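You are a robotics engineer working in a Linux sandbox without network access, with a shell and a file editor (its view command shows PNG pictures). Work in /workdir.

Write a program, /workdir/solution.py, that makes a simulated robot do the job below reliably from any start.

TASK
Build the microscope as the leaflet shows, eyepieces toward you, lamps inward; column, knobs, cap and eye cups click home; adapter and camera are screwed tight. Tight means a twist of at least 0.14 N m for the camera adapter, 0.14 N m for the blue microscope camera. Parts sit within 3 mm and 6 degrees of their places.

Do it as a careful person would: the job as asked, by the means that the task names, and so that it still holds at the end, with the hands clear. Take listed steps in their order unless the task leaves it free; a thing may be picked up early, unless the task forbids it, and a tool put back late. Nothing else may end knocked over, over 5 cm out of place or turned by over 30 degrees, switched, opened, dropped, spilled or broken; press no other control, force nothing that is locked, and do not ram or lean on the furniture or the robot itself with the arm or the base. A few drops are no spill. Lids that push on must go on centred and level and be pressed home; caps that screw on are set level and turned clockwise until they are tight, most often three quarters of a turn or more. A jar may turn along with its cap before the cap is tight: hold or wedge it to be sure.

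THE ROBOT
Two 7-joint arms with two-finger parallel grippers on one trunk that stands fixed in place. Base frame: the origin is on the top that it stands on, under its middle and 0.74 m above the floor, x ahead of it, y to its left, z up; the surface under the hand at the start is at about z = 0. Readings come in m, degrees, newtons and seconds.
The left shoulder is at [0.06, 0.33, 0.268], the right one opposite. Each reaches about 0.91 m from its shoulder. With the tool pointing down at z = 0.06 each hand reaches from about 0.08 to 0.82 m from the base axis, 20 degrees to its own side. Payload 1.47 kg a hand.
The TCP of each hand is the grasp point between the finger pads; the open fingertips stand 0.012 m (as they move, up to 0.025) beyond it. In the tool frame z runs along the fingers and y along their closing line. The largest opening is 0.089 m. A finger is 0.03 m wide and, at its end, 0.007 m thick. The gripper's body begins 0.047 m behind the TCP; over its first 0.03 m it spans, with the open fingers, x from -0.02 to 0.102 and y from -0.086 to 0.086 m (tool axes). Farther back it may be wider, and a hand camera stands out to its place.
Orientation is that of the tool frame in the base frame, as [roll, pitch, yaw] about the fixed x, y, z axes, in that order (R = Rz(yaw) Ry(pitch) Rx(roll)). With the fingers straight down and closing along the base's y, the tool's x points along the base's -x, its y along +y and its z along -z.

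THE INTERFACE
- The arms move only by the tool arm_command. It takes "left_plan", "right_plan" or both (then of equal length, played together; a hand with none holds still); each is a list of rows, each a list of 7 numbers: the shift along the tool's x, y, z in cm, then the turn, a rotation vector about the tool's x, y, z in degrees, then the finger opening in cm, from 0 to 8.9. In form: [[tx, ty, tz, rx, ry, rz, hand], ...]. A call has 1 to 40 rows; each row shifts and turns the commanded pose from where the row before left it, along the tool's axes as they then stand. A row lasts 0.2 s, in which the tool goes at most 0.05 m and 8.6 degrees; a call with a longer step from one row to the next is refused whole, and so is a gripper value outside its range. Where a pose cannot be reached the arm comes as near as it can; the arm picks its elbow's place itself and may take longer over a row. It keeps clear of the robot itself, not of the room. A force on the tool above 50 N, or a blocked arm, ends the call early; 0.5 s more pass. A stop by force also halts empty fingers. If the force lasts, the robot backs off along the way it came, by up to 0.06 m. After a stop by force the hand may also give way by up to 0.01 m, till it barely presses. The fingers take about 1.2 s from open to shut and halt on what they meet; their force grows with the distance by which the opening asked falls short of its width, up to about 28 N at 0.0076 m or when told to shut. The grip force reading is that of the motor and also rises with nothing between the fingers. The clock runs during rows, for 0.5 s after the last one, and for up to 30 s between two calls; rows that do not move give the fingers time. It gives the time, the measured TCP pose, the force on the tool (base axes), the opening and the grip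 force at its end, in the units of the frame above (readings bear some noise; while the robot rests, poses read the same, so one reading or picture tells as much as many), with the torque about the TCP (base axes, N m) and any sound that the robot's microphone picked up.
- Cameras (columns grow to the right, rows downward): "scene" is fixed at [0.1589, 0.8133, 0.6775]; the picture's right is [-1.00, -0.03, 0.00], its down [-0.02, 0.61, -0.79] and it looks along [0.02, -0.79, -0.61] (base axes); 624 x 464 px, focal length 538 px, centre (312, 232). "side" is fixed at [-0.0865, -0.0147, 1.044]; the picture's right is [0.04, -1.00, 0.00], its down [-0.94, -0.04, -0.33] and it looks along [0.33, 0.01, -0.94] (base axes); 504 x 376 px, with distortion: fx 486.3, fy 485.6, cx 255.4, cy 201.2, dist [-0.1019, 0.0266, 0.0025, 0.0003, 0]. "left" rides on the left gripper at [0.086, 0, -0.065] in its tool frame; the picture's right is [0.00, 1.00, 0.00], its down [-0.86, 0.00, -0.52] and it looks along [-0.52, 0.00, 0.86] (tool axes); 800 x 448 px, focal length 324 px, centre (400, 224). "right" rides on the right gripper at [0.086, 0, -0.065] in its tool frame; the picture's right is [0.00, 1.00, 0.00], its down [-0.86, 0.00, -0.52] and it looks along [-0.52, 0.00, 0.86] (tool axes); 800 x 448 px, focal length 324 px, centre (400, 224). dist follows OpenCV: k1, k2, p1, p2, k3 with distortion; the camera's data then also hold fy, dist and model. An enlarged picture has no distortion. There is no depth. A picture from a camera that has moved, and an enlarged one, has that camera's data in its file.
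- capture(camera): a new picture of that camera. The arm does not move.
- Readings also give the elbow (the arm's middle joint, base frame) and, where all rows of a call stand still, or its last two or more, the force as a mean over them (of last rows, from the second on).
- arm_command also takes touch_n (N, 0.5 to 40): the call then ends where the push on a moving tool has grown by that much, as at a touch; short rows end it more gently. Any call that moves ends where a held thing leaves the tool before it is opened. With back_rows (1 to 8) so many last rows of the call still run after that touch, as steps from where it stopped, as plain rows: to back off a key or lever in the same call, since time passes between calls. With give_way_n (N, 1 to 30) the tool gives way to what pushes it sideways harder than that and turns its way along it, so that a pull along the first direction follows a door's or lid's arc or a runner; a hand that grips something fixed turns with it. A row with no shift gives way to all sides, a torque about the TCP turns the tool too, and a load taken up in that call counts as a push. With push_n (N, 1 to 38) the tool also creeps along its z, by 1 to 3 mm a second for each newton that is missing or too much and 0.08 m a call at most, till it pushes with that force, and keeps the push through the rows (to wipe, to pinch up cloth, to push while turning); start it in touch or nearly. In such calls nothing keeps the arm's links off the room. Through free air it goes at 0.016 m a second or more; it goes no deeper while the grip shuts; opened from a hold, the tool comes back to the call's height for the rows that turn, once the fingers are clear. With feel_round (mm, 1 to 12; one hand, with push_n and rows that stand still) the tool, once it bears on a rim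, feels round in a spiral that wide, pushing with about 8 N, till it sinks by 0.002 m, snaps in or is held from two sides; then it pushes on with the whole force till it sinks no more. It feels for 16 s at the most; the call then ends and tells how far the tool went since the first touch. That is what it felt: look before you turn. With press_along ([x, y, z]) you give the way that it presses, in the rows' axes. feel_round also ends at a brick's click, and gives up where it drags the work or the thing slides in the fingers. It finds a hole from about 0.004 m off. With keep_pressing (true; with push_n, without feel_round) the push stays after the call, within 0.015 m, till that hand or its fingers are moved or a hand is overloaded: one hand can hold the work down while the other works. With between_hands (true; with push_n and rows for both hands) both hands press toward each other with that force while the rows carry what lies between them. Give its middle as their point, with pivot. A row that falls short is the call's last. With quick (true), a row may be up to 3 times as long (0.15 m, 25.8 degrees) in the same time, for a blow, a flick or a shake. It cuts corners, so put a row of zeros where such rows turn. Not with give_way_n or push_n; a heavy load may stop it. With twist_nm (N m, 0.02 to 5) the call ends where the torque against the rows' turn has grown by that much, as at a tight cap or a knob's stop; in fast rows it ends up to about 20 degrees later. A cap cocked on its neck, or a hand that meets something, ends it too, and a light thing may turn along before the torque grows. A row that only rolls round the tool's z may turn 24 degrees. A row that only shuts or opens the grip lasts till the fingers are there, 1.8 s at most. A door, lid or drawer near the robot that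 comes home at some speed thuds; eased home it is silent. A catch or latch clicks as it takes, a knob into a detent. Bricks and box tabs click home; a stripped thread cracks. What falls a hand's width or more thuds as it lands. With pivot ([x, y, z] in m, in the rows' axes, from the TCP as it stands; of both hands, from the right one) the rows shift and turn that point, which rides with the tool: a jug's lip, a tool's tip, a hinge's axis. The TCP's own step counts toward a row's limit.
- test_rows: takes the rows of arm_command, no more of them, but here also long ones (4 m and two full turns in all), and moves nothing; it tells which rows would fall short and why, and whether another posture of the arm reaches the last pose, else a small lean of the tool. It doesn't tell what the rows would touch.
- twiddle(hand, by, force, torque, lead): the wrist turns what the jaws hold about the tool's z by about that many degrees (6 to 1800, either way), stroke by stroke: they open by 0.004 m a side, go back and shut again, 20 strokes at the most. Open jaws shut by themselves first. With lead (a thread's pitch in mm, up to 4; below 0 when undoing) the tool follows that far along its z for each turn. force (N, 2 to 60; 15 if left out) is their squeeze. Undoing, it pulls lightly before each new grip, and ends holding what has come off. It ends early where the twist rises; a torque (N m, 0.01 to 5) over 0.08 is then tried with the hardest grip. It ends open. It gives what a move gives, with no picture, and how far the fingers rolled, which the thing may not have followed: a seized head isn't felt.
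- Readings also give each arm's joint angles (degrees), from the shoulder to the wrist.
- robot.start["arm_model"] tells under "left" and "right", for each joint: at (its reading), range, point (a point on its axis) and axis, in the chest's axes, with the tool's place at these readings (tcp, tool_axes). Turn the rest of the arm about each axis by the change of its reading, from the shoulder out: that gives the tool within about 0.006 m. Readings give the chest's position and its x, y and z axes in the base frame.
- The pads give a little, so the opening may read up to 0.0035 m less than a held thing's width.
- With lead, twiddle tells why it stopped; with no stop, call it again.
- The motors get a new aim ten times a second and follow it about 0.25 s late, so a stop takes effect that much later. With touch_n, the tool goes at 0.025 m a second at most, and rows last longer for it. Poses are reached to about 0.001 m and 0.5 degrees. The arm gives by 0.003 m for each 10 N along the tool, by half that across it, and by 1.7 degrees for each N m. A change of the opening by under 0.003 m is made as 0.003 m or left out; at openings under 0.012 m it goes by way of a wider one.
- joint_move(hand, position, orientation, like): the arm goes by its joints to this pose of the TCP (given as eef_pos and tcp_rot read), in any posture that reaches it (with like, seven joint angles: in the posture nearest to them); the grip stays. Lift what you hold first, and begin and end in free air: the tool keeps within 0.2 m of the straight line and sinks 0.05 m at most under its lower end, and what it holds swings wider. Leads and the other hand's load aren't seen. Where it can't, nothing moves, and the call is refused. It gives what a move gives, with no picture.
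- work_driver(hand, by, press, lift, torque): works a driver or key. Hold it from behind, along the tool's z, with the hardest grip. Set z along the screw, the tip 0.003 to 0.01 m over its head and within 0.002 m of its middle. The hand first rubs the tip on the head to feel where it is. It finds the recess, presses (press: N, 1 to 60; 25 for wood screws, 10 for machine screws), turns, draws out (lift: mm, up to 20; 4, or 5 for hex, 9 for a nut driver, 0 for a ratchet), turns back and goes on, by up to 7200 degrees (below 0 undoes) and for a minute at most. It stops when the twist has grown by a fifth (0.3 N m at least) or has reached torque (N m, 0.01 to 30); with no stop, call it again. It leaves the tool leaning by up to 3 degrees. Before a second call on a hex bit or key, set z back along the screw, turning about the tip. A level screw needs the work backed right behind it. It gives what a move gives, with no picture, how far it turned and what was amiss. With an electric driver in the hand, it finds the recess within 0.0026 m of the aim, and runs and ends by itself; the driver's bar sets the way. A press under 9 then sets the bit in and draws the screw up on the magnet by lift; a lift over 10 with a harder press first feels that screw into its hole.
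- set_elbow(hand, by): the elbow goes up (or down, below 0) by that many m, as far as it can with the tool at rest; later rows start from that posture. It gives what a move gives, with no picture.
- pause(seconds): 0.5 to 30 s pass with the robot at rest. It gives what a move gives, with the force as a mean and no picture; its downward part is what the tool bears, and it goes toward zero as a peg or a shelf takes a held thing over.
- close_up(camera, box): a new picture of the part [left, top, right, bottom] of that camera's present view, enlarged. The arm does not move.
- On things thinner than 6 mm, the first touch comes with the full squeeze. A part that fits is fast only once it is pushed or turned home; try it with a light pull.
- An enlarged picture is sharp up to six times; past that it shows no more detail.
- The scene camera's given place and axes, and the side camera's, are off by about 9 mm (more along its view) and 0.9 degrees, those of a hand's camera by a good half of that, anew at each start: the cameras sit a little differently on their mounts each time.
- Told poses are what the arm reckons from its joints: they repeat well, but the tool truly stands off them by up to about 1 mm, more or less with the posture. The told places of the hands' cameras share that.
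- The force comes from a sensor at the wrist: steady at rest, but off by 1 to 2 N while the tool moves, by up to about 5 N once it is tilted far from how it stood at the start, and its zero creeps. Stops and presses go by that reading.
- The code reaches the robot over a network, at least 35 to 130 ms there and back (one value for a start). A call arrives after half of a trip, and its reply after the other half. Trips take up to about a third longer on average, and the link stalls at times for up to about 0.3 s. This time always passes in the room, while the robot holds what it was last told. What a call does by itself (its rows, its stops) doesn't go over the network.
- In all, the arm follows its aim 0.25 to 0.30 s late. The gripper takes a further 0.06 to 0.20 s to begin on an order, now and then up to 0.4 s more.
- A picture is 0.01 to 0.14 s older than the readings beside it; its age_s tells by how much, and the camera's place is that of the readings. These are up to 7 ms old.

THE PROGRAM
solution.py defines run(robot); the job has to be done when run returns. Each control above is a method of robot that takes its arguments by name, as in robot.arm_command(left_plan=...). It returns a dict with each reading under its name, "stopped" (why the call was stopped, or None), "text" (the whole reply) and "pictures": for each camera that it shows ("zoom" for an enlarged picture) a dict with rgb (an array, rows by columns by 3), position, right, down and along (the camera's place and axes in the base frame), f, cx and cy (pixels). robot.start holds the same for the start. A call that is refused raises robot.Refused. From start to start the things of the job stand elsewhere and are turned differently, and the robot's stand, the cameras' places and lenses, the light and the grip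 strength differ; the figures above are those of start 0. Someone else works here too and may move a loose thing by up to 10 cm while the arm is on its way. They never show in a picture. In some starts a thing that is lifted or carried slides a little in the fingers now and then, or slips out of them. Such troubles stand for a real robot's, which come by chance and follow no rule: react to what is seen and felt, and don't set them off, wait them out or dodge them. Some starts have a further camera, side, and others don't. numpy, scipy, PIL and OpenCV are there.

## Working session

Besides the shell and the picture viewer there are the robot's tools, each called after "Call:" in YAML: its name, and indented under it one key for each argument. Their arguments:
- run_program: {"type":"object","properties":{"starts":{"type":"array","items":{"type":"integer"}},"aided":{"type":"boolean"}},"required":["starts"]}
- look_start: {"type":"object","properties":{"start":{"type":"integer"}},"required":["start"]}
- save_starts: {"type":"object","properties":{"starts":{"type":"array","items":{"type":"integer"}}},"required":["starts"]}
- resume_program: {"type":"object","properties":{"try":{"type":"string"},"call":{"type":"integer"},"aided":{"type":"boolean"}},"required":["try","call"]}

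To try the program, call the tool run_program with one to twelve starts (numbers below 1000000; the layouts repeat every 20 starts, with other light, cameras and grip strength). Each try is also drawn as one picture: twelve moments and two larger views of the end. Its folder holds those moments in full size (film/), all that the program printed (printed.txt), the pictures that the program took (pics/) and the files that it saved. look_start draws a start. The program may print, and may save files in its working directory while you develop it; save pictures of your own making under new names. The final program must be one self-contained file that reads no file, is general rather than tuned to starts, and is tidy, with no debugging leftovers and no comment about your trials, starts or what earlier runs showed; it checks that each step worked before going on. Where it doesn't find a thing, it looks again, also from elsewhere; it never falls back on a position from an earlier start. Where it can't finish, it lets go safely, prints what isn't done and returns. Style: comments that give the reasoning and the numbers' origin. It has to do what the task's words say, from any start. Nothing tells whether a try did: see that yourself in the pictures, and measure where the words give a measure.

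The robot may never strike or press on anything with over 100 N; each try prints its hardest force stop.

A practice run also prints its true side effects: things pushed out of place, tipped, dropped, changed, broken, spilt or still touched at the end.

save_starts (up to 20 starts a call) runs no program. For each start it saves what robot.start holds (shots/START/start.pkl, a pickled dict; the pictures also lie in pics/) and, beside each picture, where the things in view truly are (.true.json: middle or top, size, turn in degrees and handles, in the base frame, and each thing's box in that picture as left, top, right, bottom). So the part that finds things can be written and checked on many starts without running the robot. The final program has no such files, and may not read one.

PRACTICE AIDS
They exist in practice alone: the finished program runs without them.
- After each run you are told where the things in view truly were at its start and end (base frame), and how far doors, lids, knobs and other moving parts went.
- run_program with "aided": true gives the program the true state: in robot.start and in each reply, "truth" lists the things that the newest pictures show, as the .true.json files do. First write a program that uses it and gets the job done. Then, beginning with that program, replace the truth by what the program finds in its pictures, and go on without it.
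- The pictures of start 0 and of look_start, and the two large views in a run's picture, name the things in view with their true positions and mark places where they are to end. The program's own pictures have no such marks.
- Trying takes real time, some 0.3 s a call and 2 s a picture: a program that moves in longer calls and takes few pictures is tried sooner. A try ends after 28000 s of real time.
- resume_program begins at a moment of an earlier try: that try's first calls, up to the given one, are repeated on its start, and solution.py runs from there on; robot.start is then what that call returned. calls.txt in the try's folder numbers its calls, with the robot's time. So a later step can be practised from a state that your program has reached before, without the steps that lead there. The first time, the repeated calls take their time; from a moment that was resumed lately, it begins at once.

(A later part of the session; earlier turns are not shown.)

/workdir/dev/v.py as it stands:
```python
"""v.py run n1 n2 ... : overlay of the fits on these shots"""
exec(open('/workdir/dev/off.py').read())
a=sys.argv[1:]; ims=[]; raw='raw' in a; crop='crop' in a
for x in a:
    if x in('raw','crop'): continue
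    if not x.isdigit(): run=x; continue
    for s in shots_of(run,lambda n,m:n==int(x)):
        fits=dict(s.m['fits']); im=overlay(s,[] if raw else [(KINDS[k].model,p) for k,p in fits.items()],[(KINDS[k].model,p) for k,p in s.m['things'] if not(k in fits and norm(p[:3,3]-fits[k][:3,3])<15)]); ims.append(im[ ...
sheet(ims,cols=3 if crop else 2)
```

```bash
cd /workdir; for s in 45 66 89 111; do echo "== $s"; grep -E "=====" runs/048_start$s/log.txt | awk '{printf "%s:%s ",$3,$NF}'; echo; grep -E "HEAD " runs/048_start$s/log.txt | awk '{printf "(%s %s) ",$3,$4}'; echo; grep -cE "leant|blocked" runs/048_start$s/log.txt; grep -E "heard: pop" runs/048_start$s/log.txt | wc -l; done; awk '/===== 0/,/===== 1 /' runs/048_start45/log.txt | sed 's/F \[[^]]*\] M \[[^]]*\]//' | cut -c1-230
```

```text
== 45
0:225 1:438 2:526 3:624 4:715 5:800 6:891 7:955 8:1064 9:1148 10:1228 11:1302 12:1441 13:1628 14:2283 15:3066 16:3299 17:3552 18:4074 log('=====',i,seat.name,'real:J.do(seat) 
(0.1 0.3) (-7.6 0.8) (-0.2 0.9) 
0
0
== 66
0:233 1:305 2:404 3:453 4:570 5:662 6:785 7:838 8:976 9:1042 10:1092 11:1154 12:1248 13:1412 14:2029 15:3090 16:3331 17:3580 18:4072 log('=====',i,seat.name,'real:J.do(seat) 
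(0.3 0.4) (-14.5 0.3) (-7.6 1.0) (-0.3 0.9) 
0
0
== 89
0:223 1:296 2:401 3:453 4:545 5:642 6:757 7:819 8:932 9:991 10:1067 11:1131 12:1231 13:1376 14:2007 15:3034 16:3259 17:3532 18:3994 log('=====',i,seat.name,'real:J.do(seat) 
(-0.4 0.7) (-11.7 0.6) (-9.4 1.0) (-0.7 0.8) 
0
1
== 111
0:227 1:304 2:391 3:438 4:554 5:649 6:757 7:818 8:950 9:1118 10:1168 11:1239 12:1361 13:1526 14:2117 15:2914 16:3104 17:3384 18:3905 
(0.1 0.1) (-4.9 0.8) (0.1 1.2) (-0.4 0.7) 
0
0
44 ===== 0 stage plate real 225
44 CHOSE left lean 22/22 w 58 yaw -60 to -60 2.0s
45    l 1  t112 p [289.7  93.9 248.4] y60  w72.1    
46    l swing  t116 p [197.1 261.1 102.2] y-60  w72.1 q [ 56 -40 -20 170 -20  72  -6]  
47 SEE stage plate [47] True met [0.96] moved [ 0.3  0.3 -0.   0.  -0.   0. ] at [199.5 258.    4.    0.   -0.    0.1]
48    l 17 {'touch_n': 6} t120 p [198.  261.8  33.1] y-60  w72.1    
49 SEE stage plate [49] True met [0.96] moved [-0.8  0.7  0.  -0.  -0.  -0. ] at [198.7 258.7   4.   -0.   -0.    0.1]
49 SEE stage plate [47, 49] True met [0.9] moved [ 0.3 -0.5  0.1 -0.  -0.   0. ] at [199.  258.3   4.1  -0.   -0.    0.1]
50    l 1  t123 p [198.1 261.5  33.3] y-60  w57.6    
51    l 4 {'touch_n': 25} t124 p [198.1 261.7  41.4] y-60  w57.6    
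52    l 4  t126 p [197.9 261.   80.8] y-60  w57.6    
53    l swing  t128 p [259.3 133.  143.3] y-59  w20.7 q [ 49 -12  -1 143  -5  71  -9]  ['stopped (left hand): the held thing left the tool; the commanded pose is now the measured one', 'LIKE [ 52.  -7.   0. 137.  -3.  72.  -7.]']
53 PRINT The stage plate: it slipped in the fingers.
54    l 3  t129 p [259.9 135.8 142.5] y-59  w0.0    
55    l 1  t131 p [259.9 135.8 142.4] y-59  w72.4    
56 FELL False [0.49, 0.47, 0.39, 0.43, 0.62, 0.64, 0.49, 0.65, 0.41, 0.46, 0.67, 0.64, 0.5, 0.67, 0.5, 0.47, 0.63, 0.7]
56 CHOSE left lean 1/0 w 58 yaw -90 to -90 1.2s
57    l 1  t134 p [259.9 135.6 142.4] y-59  w72.4    
58    l swing  t136 p [267.1  88.3 123.7] y-90  w72.4 q [ 49 -19   1 155   0  46 -41]  
59 SEE stage plate [59] True met [0.53, 0.32, 0.47, 0.26, 0.63, 0.6] moved [-2.9 -4.2  0.   0.3  0.  -0.1] at [263.2  85.   29.7   1.2   0.8  -0.3]
60    l 17 {'touch_n': 6} t141 p [263.4  84.1  54.4] y-90  w72.4    
61 SEE stage plate [61] True met [0.64, 0.29, 0.45, 0.37, 0.66, 0.67] moved [-1.3 -3.5 -1.4 -1.3  1.1  1.3] at [261.9  81.4  28.3  -0.1   1.9   1. ]
61 SEE stage plate [59, 61] True met [0.56, 0.52, 0.54, 0.48, 0.43, 0.57] moved [ 0.2  0.1 -0.3 -0.1 -0.2  0.2] at [262.1  81.5  28.   -0.2   1.7   1.1]
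62    l 4  t143 p [263.4  81.4  52.5] y-89  w72.4    
63    l 1  t145 p [263.6  81.2  52.5] y-89  w0.0    
64    l 1  t147 p [263.5  81.1  52.6] y-89  w72.4    
64 PRINT The stage plate: the fingers closed to 0 mm instead of 58.
65    l 5  t149 p [267.2  89.7 124.3] y-90  w72.4    
66    l 1  t150 p [267.2  89.6 124.2] y-90  w72.4    
67 FELL True [0.52, 0.36, 0.34, 0.37, 0.78, 0.8, 0.42, 0.4, 0.33, 0.38, 0.73, 0.78, 0.42, 0.42, 0.31, 0.22, 0.59, 0.56]
68 SEE base [68] True met [0.87] moved [-0.2 -0.2 -0.6 -0.  -0.   0.1] at [259.9  91.   23.4  -0.   -0.   -0.1]
68 SEE stage plate [68] True met [0.64, 0.45, 0.35, 0.38, 0.56, 0.79] moved [ 0.1 -1.5  0.1  0.8  0.4  0. ] at [259.5  87.7  24.1   0.8   0.4  -0.2]
68 FIT sits 3.4 mm and 1 degrees off [-0.4 -3.3  0.6  0.8  0.4 -0.1] 
69    l 4  t153 p [217.   88.7 149.5] y-90  w72.4    
70 SEE base [68, 70] True met [0.86] moved [ 0.2 -0.1  0.3 -0.  -0.  -0.1] at [260.1  91.   23.8  -0.   -0.   -0.2]
70 SEE stage plate [68, 70] True met [0.71, 0.38, 0.35, 0.4, 0.56, 0.74] moved [-0.1 -0.2 -0.6 -0.8  0.4  0. ] at [259.4  87.5  23.5  -0.1   0.8  -0.2]
70 FIT sits 3.5 mm and 1 degrees off [-0.6 -3.5 -0.3 -0.   0.8  0.1] 
70 PRINT The stage plate: it sits 3.5 mm and 1 degrees off.
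71    l 5  t156 p [217.4  88.2 229.9] y-90  w72.4    
72    l swing  t159 p [300.  621.  349.4] y50  w72.4 q [-49 -20  -1 117   0  83   0]  
73    r 8  t162 p [ 428.  -359.1  560.7] y0  w88.4    
74    r swing  t166 p [299.5  61.9 280. ] y-90  w88.4 q [ 78  22 -16  81  -8 106 152]  
76    r swing  t172 p [ 364.3 -148.5  520.7] y-45  w88.4 q [ 47   4 -14  61  -4 131  76]  ['LIKE [ 41.   3.  -8.  61.  -4. 130.  76.]']
77    r swing  t175 p [ 429.  -359.8  520.1] y0  w88.4 q [ -4  -9  -1  77   0 112  -4]  
78    r 7  t177 p [ 430.1 -360.2  400.4] y-0  w88.4    
79    l 1  t178 p [300.2 620.6 349.2] y50  w88.4    
80    l swing  t182 p [229.7  50.6 279.4] y90  w88.4 q [ 41  -6  26 114 -10 100 156]  ['LIKE [ 47.  -6.  20. 114. -10. 100. 157.]']
82    l swing  t184 p [300.5 120.9 279.2] y90  w88.4 q [ 52 -11   2 120 -17  96 147]  
83 SEE base [75, 81, 83] True met [0.77, 0.42, 0.42, 0.39, 0.44, 0.76] moved [ 0.3 -0.2  0.2  0.  -0.   0.2] at [260.4  90.8  24.   -0.   -0.   -0. ]
83 CHOSE left lean 1/0 w 58 yaw 180 to 180 1.1s
84    l 1  t189 p [300.  120.9 279.7] y90  w72.4    
85    l swing  t196 p [261.   87.8 117.7] y180  w72.4 q [  51  -20   -1  157    0   44 -130]  
86 SEE stage plate [86] True met [0.34, 0.31, 0.52, 0.69, 0.39, 0.62] moved [-1.9  3.2  0.8  0.5 -1.3 -0.2] at [257.5  90.7  24.3   0.4  -0.5  -0.4]
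87    l 16 {'touch_n': 6} t201 p [257.   90.9  49.2] y180  w72.4    
88 SEE stage plate [88] True met [0.64, 0.38, 0.56, 0.52, 0.59, 0.55] moved [-2.8 -0.4  0.2 -0.1 -0.6 -0.2] at [254.8  90.3  24.5   0.3  -1.2  -0.6]
88 SEE stage plate [86, 88] True met [0.47, 0.43, 0.39, 0.51, 0.54, 0.52] moved [-1.6 -2.2  0.9  0.9 -0.1  0.5] at [253.1  88.1  25.4   1.2  -1.2  -0. ]
89    l 5  t203 p [252.7  87.7  49.7] y180  w72.4    
90    l 1  t205 p [252.4  87.5  49.4] y180  w0.0    
91    l 1  t207 p [252.7  87.3  50. ] y180  w72.1    
91 PRINT The stage plate: the fingers closed to 0 mm instead of 58.
92    l 5  t209 p [260.5  88.1 117.6] y180  w72.1    
93    l 1  t210 p [260.5  88.1 117.5] y180  w72.1    
94 FELL False [0.55, 0.35, 0.59, 0.38, 0.37, 0.64, 0.54, 0.39, 0.69, 0.39, 0.4, 0.59, 0.42, 0.41, 0.5, 0.38, 0.42, 0.57]
94 CHOSE left lean 1/0 w 58 yaw -0 to -0 0.9s
95    l 1  t213 p [260.5  88.1 117.5] y180  w72.1    
96    l swing  t217 p [257.7  91.2 121.1] y0  w72.1 q [ 47 -22   3 157   3  44  48]  
97 SEE stage plate [97] True met [0.4, 0.55, 0.27, 0.36, 0.41, 0.66] moved [ 6.9 -0.4  1.6 -0.6  2.5 -0. ] at [262.9  90.   28.1  -0.8   3.4  -0. ]
98    l 18 {'touch_n': 6} t222 p [264.3  90.3  52.6] y-0  w72.1    
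99 SEE stage plate [99] True met [0.45, 0.5, 0.18, 0.44, 0.25, 0.63] moved [ 3.1 -0.1 -2.7  0.2 -2.7  0.8] at [266.1  89.8  25.5  -0.7   0.8   0.8]
99 SEE stage plate [97, 99] True met [0.57, 0.49, 0.55, 0.6, 0.51, 0.57] moved [ 1.  -0.4  0.6  0.2 -0.8  0.2] at [267.1  89.5  26.   -0.5  -0.    1. ]
100    l 4  t225 p [266.3  89.3  50.4] y1  w72.1    
101    l 1  t227 p [266.4  89.1  50.8] y1  w0.0    
102    l 1  t228 p [266.9  89.5  50.7] y1  w72.1    
102 PRINT The stage plate: the fingers closed to 0 mm instead of 58.
103    l 5  t230 p [257.9  91.9 120.5] y0  w72.1    
104    l 1  t231 p [257.9  91.8 120.4] y0  w72.1    
105 FELL False [0.47, 0.6, 0.35, 0.34, 0.39, 0.63, 0.58, 0.91, 0.57, 0.92]
105 CHOSE left lean 2/0 w 58 yaw 90 to 90 1.1s
106    l 1  t234 p [257.9  91.9 120.4] y0  w72.1    
107    l swing  t237 p [262.1  91.  121.8] y90  w72.1 q [ 47 -22   4 158   0  43 140]  
108 SEE stage plate [108] True met [0.57, 0.29, 0.44, 0.61, 0.21, 0.66] moved [-1.6  5.2  0.2 -0.2 -0.5 -0.2] at [262.9  96.1  27.7  -0.   -2.1  -0.2]
109    l 17 {'touch_n': 6} t241 p [262.   96.3  52.3] y90  w72.1    
110 SEE stage plate [110] True met [0.6, 0.15, 0.6, 0.47, 0.49, 0.57] moved [-2.3  1.2 -1.3  0.4  0.8  0.5] at [260.7  97.3  26.3   0.4  -1.4   0.2]
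110 SEE stage plate [108, 110] True met [0.55, 0.43, 0.53, 0.43, 0.46, 0.56] moved [ 0.8  0.6 -0.1  0.1  1.   0.3] at [261.4  97.9  26.3   0.5  -0.4   0.5]
111    l 4  t244 p [260.9  97.3  50.9] y91  w72.1    
112    l 1  t246 p [261.4  97.2  50.6] y91  w0.0    
113    l 1  t248 p [261.   97.6  51. ] y91  w71.6    
113 PRINT The stage plate: the fingers closed to 0 mm instead of 58.
114    l 5  t249 p [262.   91.4 121.5] y90  w71.6    
115    l 1  t250 p [261.9  91.5 121.4] y90  w71.6    
116 FELL True [0.55, 0.36, 0.38, 0.6, 0.36, 0.64, 0.5, 0.41, 0.35, 0.74, 0.35, 0.66, 0.42, 0.42, 0.42, 0.56, 0.21, 0.61]
117 SEE base [117] True met [0.91] moved [-0.4 -0.8 -0.8  0.   0.  -0.1] at [259.9  90.   23.2   0.    0.   -0.1]
117 SEE stage plate [117] True met [0.74, 0.53, 0.4, 0.49, 0.45, 0.72] moved [-0.1  0.6  0.  -0.2  0.4  0. ] at [259.   93.4  24.   -0.2   0.4  -0. ]
117 FIT sits 3.5 mm and 0 degrees off [-1.   3.3  0.8 -0.2  0.4  0.1] 
118    l 4  t253 p [312.   91.  147.9] y90  w71.6    
119 SEE base [117, 119] True met [0.87] moved [-0.1  0.1  0.   0.1 -0.   0.1] at [259.8  90.1  23.2   0.1  -0.   -0.1]
119 SEE stage plate [117, 119] True met [0.55, 0.39, 0.3, 0.49, 0.41, 0.19] moved [ 0.3 -0.9 -2.7  0.7  1.  -0. ] at [259.2  92.5  21.4   0.5   1.4  -0. ]
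119 FIT None [-0.6  2.3 -1.9  0.4  1.4  0. ] 
119 ===== 1 right clip real 438
```

```bash
cd /workdir; n=$(awk '/===== 0/,/===== 1 /' runs/048_start66/log.txt | grep FIT | awk '{print $1}' | head -1); python3 dev/v.py raw 048_start45 56 67 81 105 117 048_start66 $n
```

```text
(no output)
```

View /workdir/pics/a.png

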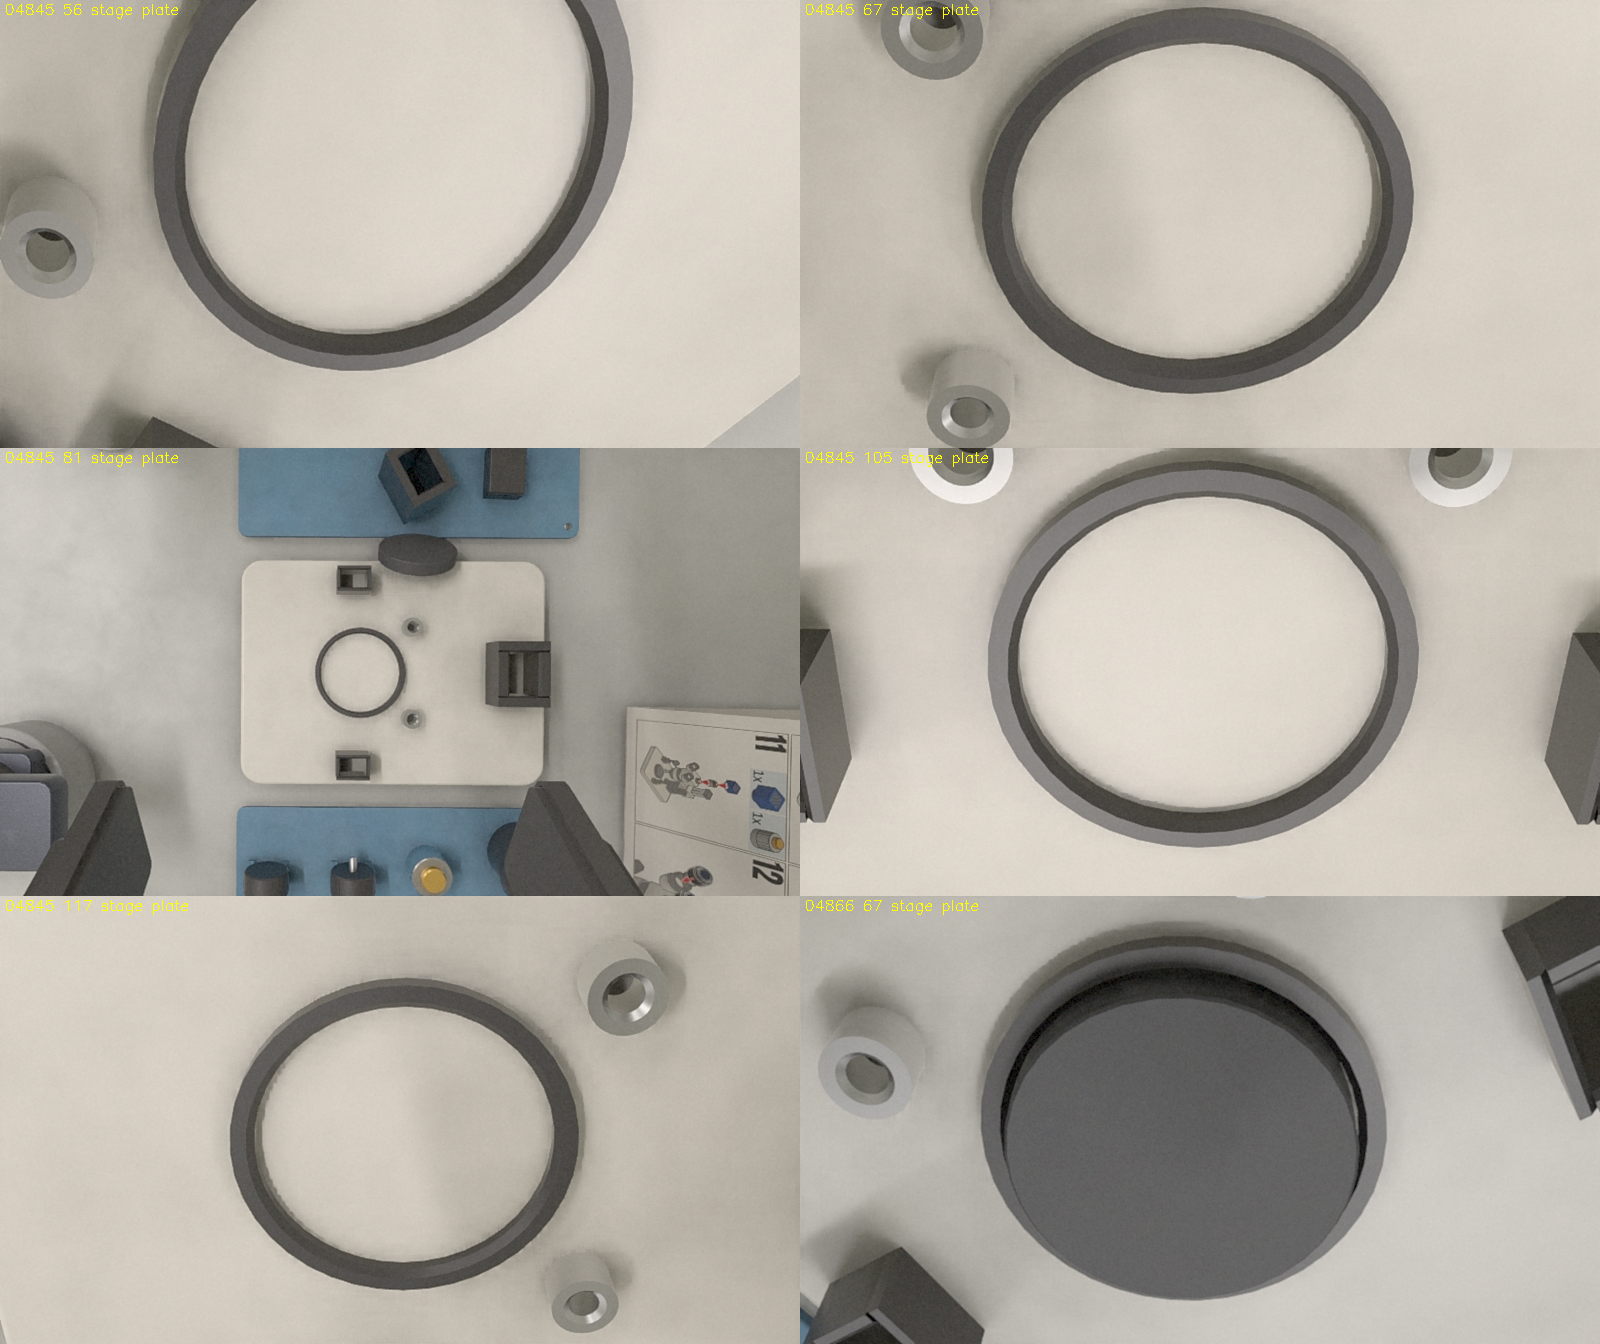

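```bash
cd /workdir; wc -l src/*; cat src/p8*
```

```text
    92 src/p1_frames.py
   236 src/p2_shapes.py
   181 src/p3_kit.py
   298 src/p4_arm.py
   150 src/p5_vision.py
   155 src/p6_search.py
   323 src/p7_bench.py
   907 src/p8_job.py
  2342 total


# ----------------------------------------------------------------------------------------
# The job.
# ----------------------------------------------------------------------------------------

RESTS, CLICKS, SCREWS, WAITS = range(4)   # how a part is made fast; a knob waits for its fellow


class Seat:
    """Where a part belongs: `at` in the frame of what it's `on`. It goes in by `depth`."""

    def __init__(self, name, kind, on, at, depth, finish=RESTS):
        self.name, self.kind, self.on, self.at, self.depth, self.finish = name, kind, on, at, depth, finish
        # The optics hang far out in front of the column, and a few newtons more unclick it.
        self.steadied = kind in (OBJECTIVE, HEAD, ADAPTER, CAMERA, EYEPIECE, CUP)


SIDES = (("left", 1), ("right", -1))
STEPS = [
    Seat("stage plate", PLATE, "base", shift(), 4),
    *[Seat(f"{side} clip", CLIP, "base", shift(38, 34 * y, 1) @ turn(z=35 * y), 9) for side, y in SIDES[::-1]],
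    Seat("column", COLUMN, "base", shift(113), 26, CLICKS),
    Seat("spacer", SPACER, "column", shift(z=26), 152),
    Seat("focus arm", ARM, "column", shift(z=68), 110),
    *[Seat(f"{side} knob", KNOB, "focus arm", shift(-30, 27.5 * y, 22) @ turn(z=90 * y), 9.5, WAITS)
      for side, y in SIDES],
    Seat("column cap", CAP, "column", shift(z=170), 8, CLICKS),
    *[Seat(f"{side} lamp", LAMP, "base", shift(-6, 68 * y) @ turn(z=90 * y), 18) for side, y in SIDES],
    Seat("objective", OBJECTIVE, "focus arm", shift(-113, 0, 2), 40),
    Seat("head", HEAD, "objective", shift(z=30), 22),
    Seat("camera adapter", ADAPTER, "head", PORT, 6, SCREWS),
    Seat("camera", CAMERA, "camera adapter", shift(z=26), 6, SCREWS),
    *[Seat(f"{side} eyepiece", EYEPIECE, "head", TUBES[side] @ shift(z=-21), 21) for side, _ in SIDES],
    *[Seat(f"{side} eye cup", CUP, f"{side} eyepiece", shift(z=42), 7, CLICKS) for side, _ in SIDES],
]
SEATS = {seat.name: seat for seat in STEPS}

TIGHT = 0.2    # N m: the task's 0.14, and three times the noise of the torque reading
TRIES = 12
NO_ROOM = 50   # the cost of a grasp that would hit something
HEMMED_IN = 8  # that of one with 1.5 mm of room
GONE = "isn't to be seen in its place"


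@functools.lru_cache
def hand_points(width, opening):
    """Points on the fingers, so far open and shut on this width, and on the rest of the hand."""
    return np.vstack([fingers(opening).skin(5), fingers(width).skin(5)]), palm(opening).skin(10)


def column_grasp(hand):
    """The tool in the column's frame: from the hand's own side and nearly level, between the focus
    arm and the cap, with the camera underneath and out of the other hand's way."""
    side = hand.chain.side
    return shift(0, -5 * side, 143) @ facing_down(90 * side) @ turn(y=-75) @ shift(z=-fingertip(20))


class Job(Bench):
    def __init__(self, robot):
        super().__init__(robot)
        self.built = {"base": self.base}
        self.busy = self.hands[0]   # the other hand is parked, or steadies the column
        self.barred = []            # hands and grasps that led nowhere in this step
        self.postures = {}          # those that have been worked out
        self.doubts = []            # what couldn't be made sure of
        self.unheard = 0            # clicks that were given up on

    def home(self, seat):
        """The pose of a seat, as its parent was last seen."""
        return self.built[seat.on].pose @ seat.at

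    def seated(self, seat):
        return self.home(seat) @ turn(y=-seat.kind.sags)

    def loose(self, kind):
        return [thing for thing in self.things if thing.kind is kind and thing.parent is None]

    def note_built(self, part, seat):
        part.parent, self.built[seat.name] = self.built[seat.on], part
        self.square_up()

    def square_up(self):
        """Notes each built part as its seat holds it. That tells its depth and its tilt better than
        a picture does, and leaves it 2 mm of play at most."""
        self.place(self.base, shift(*self.base.pose[:2, 3], BASE.stand) @ turn(z=heading(self.base.pose)))
        for seat in STEPS[:len(self.built) - 1]:
            part, kind = self.built[seat.name], seat.kind
            error, middle = inv(self.seated(seat)) @ part.pose, kind.model.middle
            turned = turn(z=wrap(heading(error), kind.repeat) if kind.repeat else 0)
            aside = np.clip(apply(error, middle) - apply(turned, middle), -2, 2) * (1 - kind.way)
            self.place(part, self.seated(seat) @ shift(*aside) @ turned)

    # --- Choosing a grasp ---

    def kept_free(self, seat):
        """The room that either hand needs to steady the column during this step."""
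        return [(model, self.built["column"].pose @ column_grasp(hand))
                for hand in self.hands for model in (fingers(20), palm(20)) if seat.steadied]

    def crowding(self, part, pose, grasp, up, beside=()):
        """The cost of how little room a grasp has, with the part in this pose and a little way up."""
        tool, (tips, back) = pose @ grasp.tool, hand_points(grasp.width, grasp.opening)
        floor = np.clip(apply(pose, part.kind.model.skin(5))[:, 2].min(), 0, TRAY)   # it may lie beside a tray
        room = (back @ tool[2, :3]).min() + tool[2, 3] - TRAY
        if room < 0 or (tips @ tool[2, :3]).min() + tool[2, 3] < floor + 0.5:
            return NO_ROOM
        tips, back = apply(tool, tips), apply(tool, back)
        if clearance(back, [(NEAR_FOOT, shift(*hand.chain.shoulder[:2])) for hand in self.hands]) < 0:
            return NO_ROOM
        room = min(room, clearance(back, [(part.kind.model, pose)]))
        for rise in (0, 40):
            if room >= 0:
                room = clearance(np.vstack([tips, back]) + rise * up, [*self.bodies(part), *beside], min(room, 10))
        return max(0, (10 - room) / 3) ** 2 + NO_ROOM * (room < 0)

    def choose(self, parts, grasps, ends, outward, seat=None):
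        """Which of these parts to take, with which hand and grasp, and to which of these poses,
        which are come to from outward: the choice with most room at both ends, the easiest
        postures and the least change of hands. Gives nothing where there's no room."""
        crowded, options, best = {}, [], (NO_ROOM,)
        beside, way_out = self.kept_free(seat) if seat else [], outward / norm(outward)

        def once(known, label, tool, work, *arguments):
            key = label, *np.round(tool[:3].ravel(), 1)
            if key not in known:
                known[key] = work(*arguments)
            return known[key]

        def posture(hand, tool, approach):
            return once(self.postures, (hand, *approach), tool, hand.chain.posture, [shift(*approach) @ tool, tool])

        for part, grasp in itertools.product(parts, grasps):
            first, crowding = part.pose @ grasp.tool, self.crowding(part, part.pose, grasp, part.up)
            for end in ends if crowding < NO_ROOM else ():
                last = end @ grasp.tool
                if last[2, 2] < -0.2:   # the fingers still point downward
                    slant = sum((max(0, 135 - lean(tool)) / 15) ** 2 for tool in (first, last))
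                    cost = grasp.cost + crowding + slant + 0.3 * (wrap(heading(first) - heading(last)) / 180) ** 2
                    options.append((cost, part, grasp, end, first, last))

        for cost, part, grasp, end, first, last in sorted(options, key=lambda option: option[0]):
            if cost < best[0]:
                cost += once(crowded, grasp.width, last, self.crowding, part, end, grasp, way_out, beside)
            for hand in self.hands if cost < best[0] else ():
                taking = posture(hand, first, 100 * part.up)
                setting = taking and posture(hand, last, outward)
                if setting:
                    across = max(0, -hand.chain.side * first[1, 3]) / 120   # the other arm may be in the way
                    total = (cost + taking[0] + setting[0] + across ** 2 + 0.5 * (hand is not self.busy)
                             + 3 * bool(beside and hand.steadying)
                             + 10 * self.barred.count((hand, grasp.tool.tobytes())))
                    if seat and seat.finish == SCREWS:   # the first stroke should be a long one
                        total += 8 * (1 - hand.chain.stroke(setting[1][-1]) / 350) ** 2
                    if total < best[0]:
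                        best = total, part, hand, grasp, end
        return best[1:]

    # --- Taking a part ---

    def sees(self, part, shots):
        """Measures a part that the hand is coming to. Unless it stands flat it may lean a little."""
        frame, tilt = shift(*part.pose[:3, 3]), 0.7 if part.kind.holder or part.seat else 0.05
        if part.fallen:
            return self.measure(part, shots, frame, (3, 3, 2, 5, 5, 5), CERTAIN)
        return self.measure(part, shots, frame, (3, 3, 0.7, tilt, tilt, 4))

    def other_way_up(self, part, shot):
        """From afar a dropped thing may look the same either way up. Notes it, if this close look tells otherwise."""
        if part.seat or not part.missed or 15 < lean(part.pose) < 165:
            return False
        middle = shift(*part.kind.model.middle)
        (_, met), (flipped, flipped_met) = (
            self.best_fit(part, pose, [shot], shift(*pose[:3, 3]), (3, 3, 0.1, 0.5, 0.5, 4))
            for pose in (part.pose, part.pose @ middle @ turn(x=180) @ inv(middle)))
        if flipped_met > max(met + 0.1, CERTAIN):
            part.pose = flipped
        return part.pose is flipped

    def come_over(self, hand, part, grasp, opening, steadied=False):
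        """Brings the hand over a part and looks at it. Gives the shot, if the part is still there."""
        other, self.busy = self.other(hand), hand
        hand.withdraw()
        if steadied:
            self.steady(other)
        elif not (other.steadying and self.on_own_side(hand, part.pose)):
            self.park(other)
        hand.grip(opening)
        self.travel(hand, shift(*(70 * part.up)) @ part.pose @ grasp.tool, part.pose @ grasp.tool)
        hand.way_out = [hand.pose]
        shot = hand.look(apply(part.pose, part.kind.model.skin(10)))
        seemed = part.pose
        if not (self.other_way_up(part, shot) or self.sees(part, [shot])):
            return None
        if lean(inv(seemed) @ part.pose) > 10 or part.fallen and norm(untwist(inv(seemed) @ part.pose)[3:]) > 10:
            raise Failure("it lies otherwise than it seemed")   # so the grasp has to be chosen anew
        return shot

    def on_own_side(self, hand, pose):
        return hand.chain.side * (pose[1, 3] - self.base.pose[1, 3]) > 100

    def pick(self, hand, part, grasp):
        """Grasps a part and lifts it free. It's looked at from above and again between the fingers,
        since someone may have moved it meanwhile."""
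        self.barred.append((hand, grasp.tool.tobytes()))
        far = self.come_over(hand, part, grasp, grasp.opening)
        if far:
            tool = part.pose @ grasp.tool
            stopped = hand.move(shift(*(55 * part.up)) @ tool, tool, stride=5, touch_n=6)
            near = hand.look(apply(part.pose, part.kind.model.skin(10)))
        if not (far and self.sees(part, [near]) and self.sees(part, [far, near])):
            self.barred.pop()
            part.lose(part.pose)
            raise Failure("it isn't where it was seen")
        miss = norm((inv(hand.pose) @ part.pose @ grasp.tool)[:3, 3])
        if stopped and miss > 3:   # a touch so near the end is the tray's
            raise Failure("the hand met something on its way down")
        if miss > 1.2 and not stopped:
            hand.reach(part.pose @ grasp.tool, stride=2)

        hand.grip(part.kind.squeezed)
        if not -5 < hand.width - grasp.width < 3:
            width = hand.width
            hand.grip(grasp.opening)
            part.lose(part.pose)
            raise Failure(f"the fingers closed to {width:.0f} mm instead of {grasp.width:.0f}")
        # The pads centre it and square it, but leave it as it is along their faces.
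        hand.hold = twist(untwist(inv(hand.pose) @ part.pose @ grasp.tool) * (1, 0, 1, 0, 1, 0)) @ inv(grasp.tool)
        if part.seat:
            way, length = part.pose[:3, :3] @ part.kind.way, part.seat.depth
        else:
            way, length = UP, part.kind.sunk * (not part.fallen)
            part.source = part.pose
        seat, part.pose, part.seat = part.seat, None, None
        hand.part, hand.grasp, hand.slipped = part, grasp, False
        if hand.nudge(way, [4] * (int(length / 4) + 2), touch_n=25):
            self.let_go(hand, seat)
            raise Failure("it doesn't come away")
        hand.way_out = []

    def take(self, seat):
        """Takes a part for this seat, in a way that suits the seat. If need be, it's moved first."""
        kind, parts = seat.kind, self.loose(seat.kind)
        for part in parts:
            if part.pose is None:
                self.find_again(part)
            if not (part.seat or part.fallen or kind.holder) and self.hemmed_in(part):
                self.shove(part)
        parts = [part for part in parts if part.seat is seat] or parts   # one that sits wrong is in the way
        home = self.home(seat) @ shift(*(kind.way * (kind.drops + 1)))
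        outward = home[:3, :3] @ (kind.way * (seat.depth + 20) + 70 * UP)
        # What stays up only in a socket is stood in its seat, whichever way round it can be.
        rightly, anyhow = (([home @ spin for spin in spins], outward, seat) for spins in (kind.turns, kind.sockets))
        sockets = [] if kind.stands else [rightly, anyhow]
        for moves_left in range(4, -1, -1):
            part, choice = parts[0], self.choose([part for part in parts if not part.fallen], kind.grasps, *rightly)
            choice = choice or part.fallen and self.first_move(part, part.pose, sockets)
            if choice:
                break
            if part.seat or not (part.fallen or self.hemmed_in(part)):
                raise Failure("there's no room to set it in")
            if not moves_left:
                raise DeadEnd(f"the {seat.name} can't be stood up")
            self.set_up(part, sockets)
        part, hand, grasp, end = choice
        part.turned, part.chances = inv(home) @ end, 2
        self.pick(hand, part, grasp)

    # --- Parts that have fallen, or are hemmed in ---

    def fell_in(self, seat):
        """Looks whether a part that has just been lost over its seat has dropped home.
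        One that has stopped in the seat's mouth is noted there, to be taken again."""
        hand, kind, home = self.busy, seat.kind, self.seated(seat)
        mouth = home @ shift(*(kind.way * seat.depth))
        for part in self.loose(kind):
            if part.pose is None and max(norm((pose - mouth)[:2, 3]) for pose in (part.missed[-1], hand.pose)) < 90:
< truncated lines 288-623 >
...knobs(self):
        """Presses both knobs home at once. Pressed from one side, the base would slide away, so
        each hand's shut fingers lean on one knob's face and the two pushes are kept alike."""
        knobs = [self.built[f"{hand.name} knob"] for hand in self.hands]
        ways = [-knob.pose[:3, 0] for knob in knobs]

        def tool(knob, out, up=0):
            return (knob.pose @ shift(17.5 + out, 0, up) @ facing_down() @ turn(y=-30)
                    @ shift(PAD, 0, -fingertip(0)))

        def advance(*steps):
            self.link.call("arm_command", **{f"{hand.name}_plan": hand.rows(hand.along(way, lengths))
                                             for hand, way, lengths in zip(self.hands, ways, steps)})

        for hand, knob in sorted(zip(self.hands, knobs), key=lambda pair: pair[0] is not self.busy):
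            hand.grip(0)
            self.travel(hand, tool(knob, 50, 40), tool(knob, 0))
            hand.way_out = [tool(knob, 35)]
        for hand, knob, way in zip(self.hands, knobs, ways):
            hand.reach(tool(knob, 8))
            hand.nudge(way, [1] * 14, touch_n=2)
        for _ in range(30):
            pushes = np.array([-hand.force @ way for hand, way in zip(self.hands, ways)])
            if self.unclicked() <= 0 or pushes.max() > 32:
                break
            advance(*[(step, 0, 0) for step in 0.8 + np.clip(0.15 * (pushes[::-1] - pushes), -0.8, 0.8)])
        advance(*[[-2] * 10] * 2)
        for hand in self.hands:
            hand.withdraw()

    def secure(self, seat):
        """Presses what may not be clicked till all is. That is this step's part, unless something
        was last heard to come undone: that is most likely the column."""
        top = SEATS["column cap" if "column cap" in self.built else "column"]
        own = [seat] if seat.finish in (CLICKS, WAITS) else []
        for suspect in own * (self.link.sounds[-1:] != ["pop"]) + [top, *own, top, SEATS["right knob"]]:
            if self.unclicked() > 0 and suspect.name in self.built:
                self.press_knobs() if suspect.finish == WAITS else self.press(suspect)
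        if self.unclicked() > 0:
            self.doubts.append(f"a click is missing since the {seat.name}")
        self.unheard += self.unclicked()

    def screw(self, hand, way):
        """Sets the part on its thread and turns it, stroke by stroke, till it's tight. The least
        offset from the thread's axis would rock the stand, so the part finds the thread by itself,
        between loosened fingers, and the wrist gives way while it turns."""
        def roll(step, count, **options):
            return hand.send([(0, 0, 0, 0, 0, step)] * int(count), **options)

        def take_hold():
            hand.grip(0)
            if hand.width < width - 5:
                hand.part.lose(hand.pose)
                hand.part = None
                hand.grip(hand.grasp.opening)
                raise Failure("it's gone from its thread")

        def tighten():
            """The head sits loose in the objective, and turns along at 0.009 N m for each newton that it
            bears; it weighs 5 N. The thread is 22 mm behind its axis, so a push to the left holds it, too."""
            hand.bear(3 * self.base.pose[:3, 1] - 14 * way, idle_force, 0.45)
            for _ in range(12):
                roll(1, 2)
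                twist_now = hand.reading("moment") @ way - idle_twist
                if twist_now > TIGHT:
                    break
            hand.bear(np.zeros(3), idle_force, 0.45)
            return twist_now > TIGHT

        width = hand.width
        hand.grip(width + 4)
        hand.nudge(-way, [1] * 4)
        idle_force, idle_twist, height = hand.force, hand.reading("moment") @ way, hand.pose[2, 3]
        take_hold()
        turned, caught = 0, False
        for _ in range(12):
            if hand.chain.stroke(hand.joints) < 70:
                if not caught and not hand.nudge(way, [0.5] * 12, touch_n=2):
                    raise Failure("it doesn't catch its thread")
                caught = True
                back, pose = 90 * int((hand.chain.stroke(-hand.joints) - 10) / 90), hand.pose
                hand.grip(1.3 * width + 8)   # clear of a square's corners
                roll(-22.5, back / 22.5)
                hand.reach(shift(z=height - turned / 360 - pose[2, 3]) @ pose @ turn(z=-back))   # 1 mm a turn
                take_hold()
            ahead = hand.chain.stroke(hand.joints)
            # Running down takes about 0.04 N m; then the twist rises by 0.015 N m a degree.
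            stopped = roll(4, (ahead - 40) / 4, push_n=2, give_way_n=1.5, twist_nm=0.08)
            turned += ahead - hand.chain.stroke(hand.joints)
            if stopped and tighten():
                if turned > 250:
                    return
                roll(-6, turned / 6 + 5)
                raise Failure("it jams at the start of its thread")
        self.doubts.append(f"the {hand.part.kind.name} doesn't get tight")

    # --- Checking, and trying again ---

    def misfit(self, seat, shots):
        """What these shots show to be wrong with a part in its seat. The limits are the task's
        3 mm and 6 degrees, less what a measurement may be off."""
        part = self.built[seat.name]
        pose = part.pose
        self.sees_parent(seat, shots)
        part.pose = pose
        if not self.measure(part, shots, pose, (1, 1, 1, 0.7, 0.7, 3)):
            return GONE
        error = inv(self.seated(seat)) @ part.pose
        # Its depth was felt as it went in, and a picture from along its way tells that less well.
        off = norm((apply(error, seat.kind.model.middle) - seat.kind.model.middle) * (1 - 0.4 * seat.kind.way))
        if seat.kind in (CLIP, LAMP) and abs(heading(error)) > 3.5:
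            return f"is turned by {heading(error):.0f} degrees"
        if off > (2.6 if seat.finish == RESTS else 5) or lean(error) > 4:
            return f"sits {off:.1f} mm and {lean(error):.0f} degrees off"
        return None

    def confirm(self, hand, seat):
        """Looks at the part now that the fingers are off it, and from the side too if it seems wrong."""
        part, start = self.built[seat.name], hand.pose
        around = apply(part.pose, points_round(part.kind.model.middle, part.kind.model.radius + 12))
        shots = [hand.look(around)]
        wrong = self.misfit(seat, shots)
        for aside in (50, -50) if wrong else ():
            pose = start @ shift(0, aside, -25)
            if hand.chain.posture([start, pose]) and self.room_at(hand, pose) > 15:
                hand.reach(pose)
                return self.misfit(seat, shots + [hand.look(around)])
        return wrong

    def look_for_stray(self, seat):
        """If the last part that was built is found lying about, its step begins anew."""
        part, stray = self.built[seat.name], Thing(seat.kind)
        if seat is STEPS[len(self.built) - 2] and self.look_round(stray, part.pose):
            del self.built[seat.name]
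            part.pose, part.seat, part.parent = stray.pose, None, None
            raise Failure("it has fallen out of its place")

    def astray(self):
        """How far the head is turned anticlockwise, and how far it stands to the left of the stage.
        It sits loose in the objective, and the focus arm has a degree of play on the column."""
        error = inv(self.base.pose) @ self.built["head"].pose
        return heading(error), error[1, 3]

    def look_at_head(self):
        """Measures the head against the base, in one picture from in front and above. Gives whether it's there."""
        hand, head = self.busy, self.built["head"]
        poses = {yaw: self.base.pose @ shift(-10, 0, 340) @ facing_down(180 + yaw) for yaw in (0, 30, -30, 60, -60)}
        yaw = min(poses, key=lambda yaw: (hand.chain.posture([poses[yaw]]) or [np.inf])[0] + abs(yaw) / 30)
        self.travel(hand, poses[yaw])
        shots = [hand.look([*apply(head.pose, HEAD.model.skin(20)), *apply(self.base.pose, points_round(UP, 80))])]
        if not self.measure(head, shots, head.pose, (1.5, 1.5, 0.7, 0.1, 0.1, 3)):
            return False
        pose = head.pose
        self.measure(self.base, shots, self.base.pose, (1, 1, 0.3, 0.01, 0.01, 0.3))
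        self.place(head, pose)
        return True

    def nudge_head(self, hand, beyond):
        """Pushes with both fingertips on the flat of the head's flank, till that is so far beyond where it belongs.
        This turns the head square to them, and swings the focus arm over. The fingertip that touches first
        goes along with the flank's front end, since a straight push would lock by the pad's friction."""
        head, side, (turned, aside) = self.built["head"], hand.chain.side, self.astray()
        straight, opening = head.pose @ shift(0, -aside) @ turn(z=-turned), 29
        end = (straight @ shift(9, 28 * side, 40) @ facing_down(90 * side) @ turn(y=-78)
               @ shift(PAD, 0, -fingertip(opening)))
        end = end @ shift(z=clearance(apply(end, fingers(opening).skin(2)), [(HEAD.model, straight)]))
        front = (28, 28 * side, 40)   # the arm folds no tighter than to start 6 mm back
        start = shift(*np.clip(apply(head.pose, front) - apply(straight, front), (-6, -20, 0), (6, 20, 0))) @ end
        self.busy = hand
        self.steady(self.other(hand))
        hand.grip(opening)
        self.travel(hand, start @ shift(z=-50), start)
        hand.way_out = [hand.pose]
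        hand.reach(start @ shift(z=-8), stride=5, touch_n=3)
        hand.move(start, end @ shift(z=beyond), stride=1, touch_n=7)
        hand.withdraw()

    def straighten_head(self, seat):
        """Screwing, and pushing into the tubes, may have turned the head or swung it aside. The arm's play
        takes up the first 2 mm of a push to turn it, and a push that falls short is made deeper the next time."""
        pushed = []
        for pushes_left in range(8, -1, -1):
            if seat is STEPS[-1]:   # in the end it has to stand so with the hands off
                self.other(self.busy).withdraw()
            self.secure(seat)
            self.find_stand()
            turned, aside = self.astray()
            if abs(turned) > 3:
                hand, beyond = self.hands[int(turned < 0)], 2.5
            elif abs(aside) > 2.5:
                hand, beyond = self.hands[int(aside < 0)], 1
            else:
                return
            if pushes_left:
                self.nudge_head(hand, beyond + min(pushed.count((hand, beyond)), 3))
                pushed.append((hand, beyond))
        self.doubts.append("the head may not stand straight")

    def find_stand(self):
        """Finds the base again, and with it all that is built on it."""
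        if "head" in self.built and self.look_at_head():
            return
        self.fixtures.append(UNSEEN)
        try:
            shots = self.sweep(spots_round(self.base.pose), points_round(apply(self.base.pose, (20, 0, 60)), 130))
        finally:
            self.fixtures.pop()
        if shots and not self.measure(self.base, shots, self.base.pose, (3, 3, 0.5, 0.01, 0.01, 2)):
            for pose in Overview(shots).find(BASE, []):
                self.place(self.base, pose)
        self.square_up()
        if "head" in self.built:
            self.measure(self.built["head"], shots, self.built["head"].pose, (2, 2, 1, 0.1, 0.1, 5))

    def recover(self, hand):
        """Brings a hand into free air and sees whether it still has its part. A part that keeps
        missing its seat is put back, to be taken in another way."""
        part, pose, slipped = hand.part, hand.pose, hand.slipped
        hand.slipped = False
        try:
            hand.withdraw()
            if part:
                hand.rest()
                # The fingers don't shut on rubber, so there only a look tells.
                if hand.width < 3 or part.kind.squeezed and self.check_hold(hand) < 0.5:
                    part.lose(pose)
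                    hand.part = None
                    return
                part.chances -= not slipped
                if part.chances <= 0:
                    self.put_down(hand, part.source)
        except Failure as failure:
            print(f"While backing out: {failure}.")

    def do(self, seat):
        """One step of the leaflet, tried again where it goes wrong."""
        self.barred.clear()
        retakes = 2
        for tried in range(TRIES):
            try:
                if tried % 4 == 3:   # what keeps going wrong may come from a stand that has slid
                    self.find_stand()
                if seat.name not in self.built:
                    if not (self.busy.part or self.fell_in(seat)):
                        self.take(seat)
                    if self.busy.part:
                        self.put(self.busy, seat)
                    wrong = self.confirm(self.busy, seat)
                    if wrong == GONE:
                        self.look_for_stray(seat)
                    elif wrong and seat.finish in (RESTS, WAITS) and retakes and self.unclicked() <= 0:
                        retakes -= 1
                        self.built.pop(seat.name).parent = None
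                        raise Failure(f"it {wrong}")
                    if wrong and seat.finish in (RESTS, SCREWS):   # of the others the click tells
                        self.doubts.append(f"the {seat.name} {wrong}")
                    self.square_up()
                self.secure(seat)
                if seat.name in ("head", "camera", STEPS[-1].name):
                    self.straighten_head(seat)
                return
            except DeadEnd:
                raise
            except Failure as failure:
                print(f"The {seat.name}: {failure}.")
                for hand in (self.busy, self.other(self.busy)):
                    self.recover(hand)
        raise Failure(f"the {seat.name} couldn't be fitted in {TRIES} tries")

    def clear_hands(self):
        """Puts down what is still held, and takes both hands away."""
        for hand in (self.busy, self.other(self.busy)):
            try:
                if hand.part:
                    self.put_down(hand, hand.part.source)
                self.park(hand)
            except Failure as failure:
                print(f"The {hand.name} hand stays where it is: {failure}.")


def run(robot):
    job = Job(robot)
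    try:
        job.survey()
        for seat in STEPS:
            job.do(seat)
    except Failure as failure:
        print(f"Stopping: {failure}.")
    job.clear_hands()
    if job.unclicked() > 0:
        job.doubts.append("something was heard to come undone in the end")
    undone = [seat.name for seat in STEPS if seat.name not in job.built]
    print(f"Not done: {', '.join(undone)}." if undone else "All parts are fitted.")
    for doubt in job.doubts:
        print(f"Not sure: {doubt}.")
```

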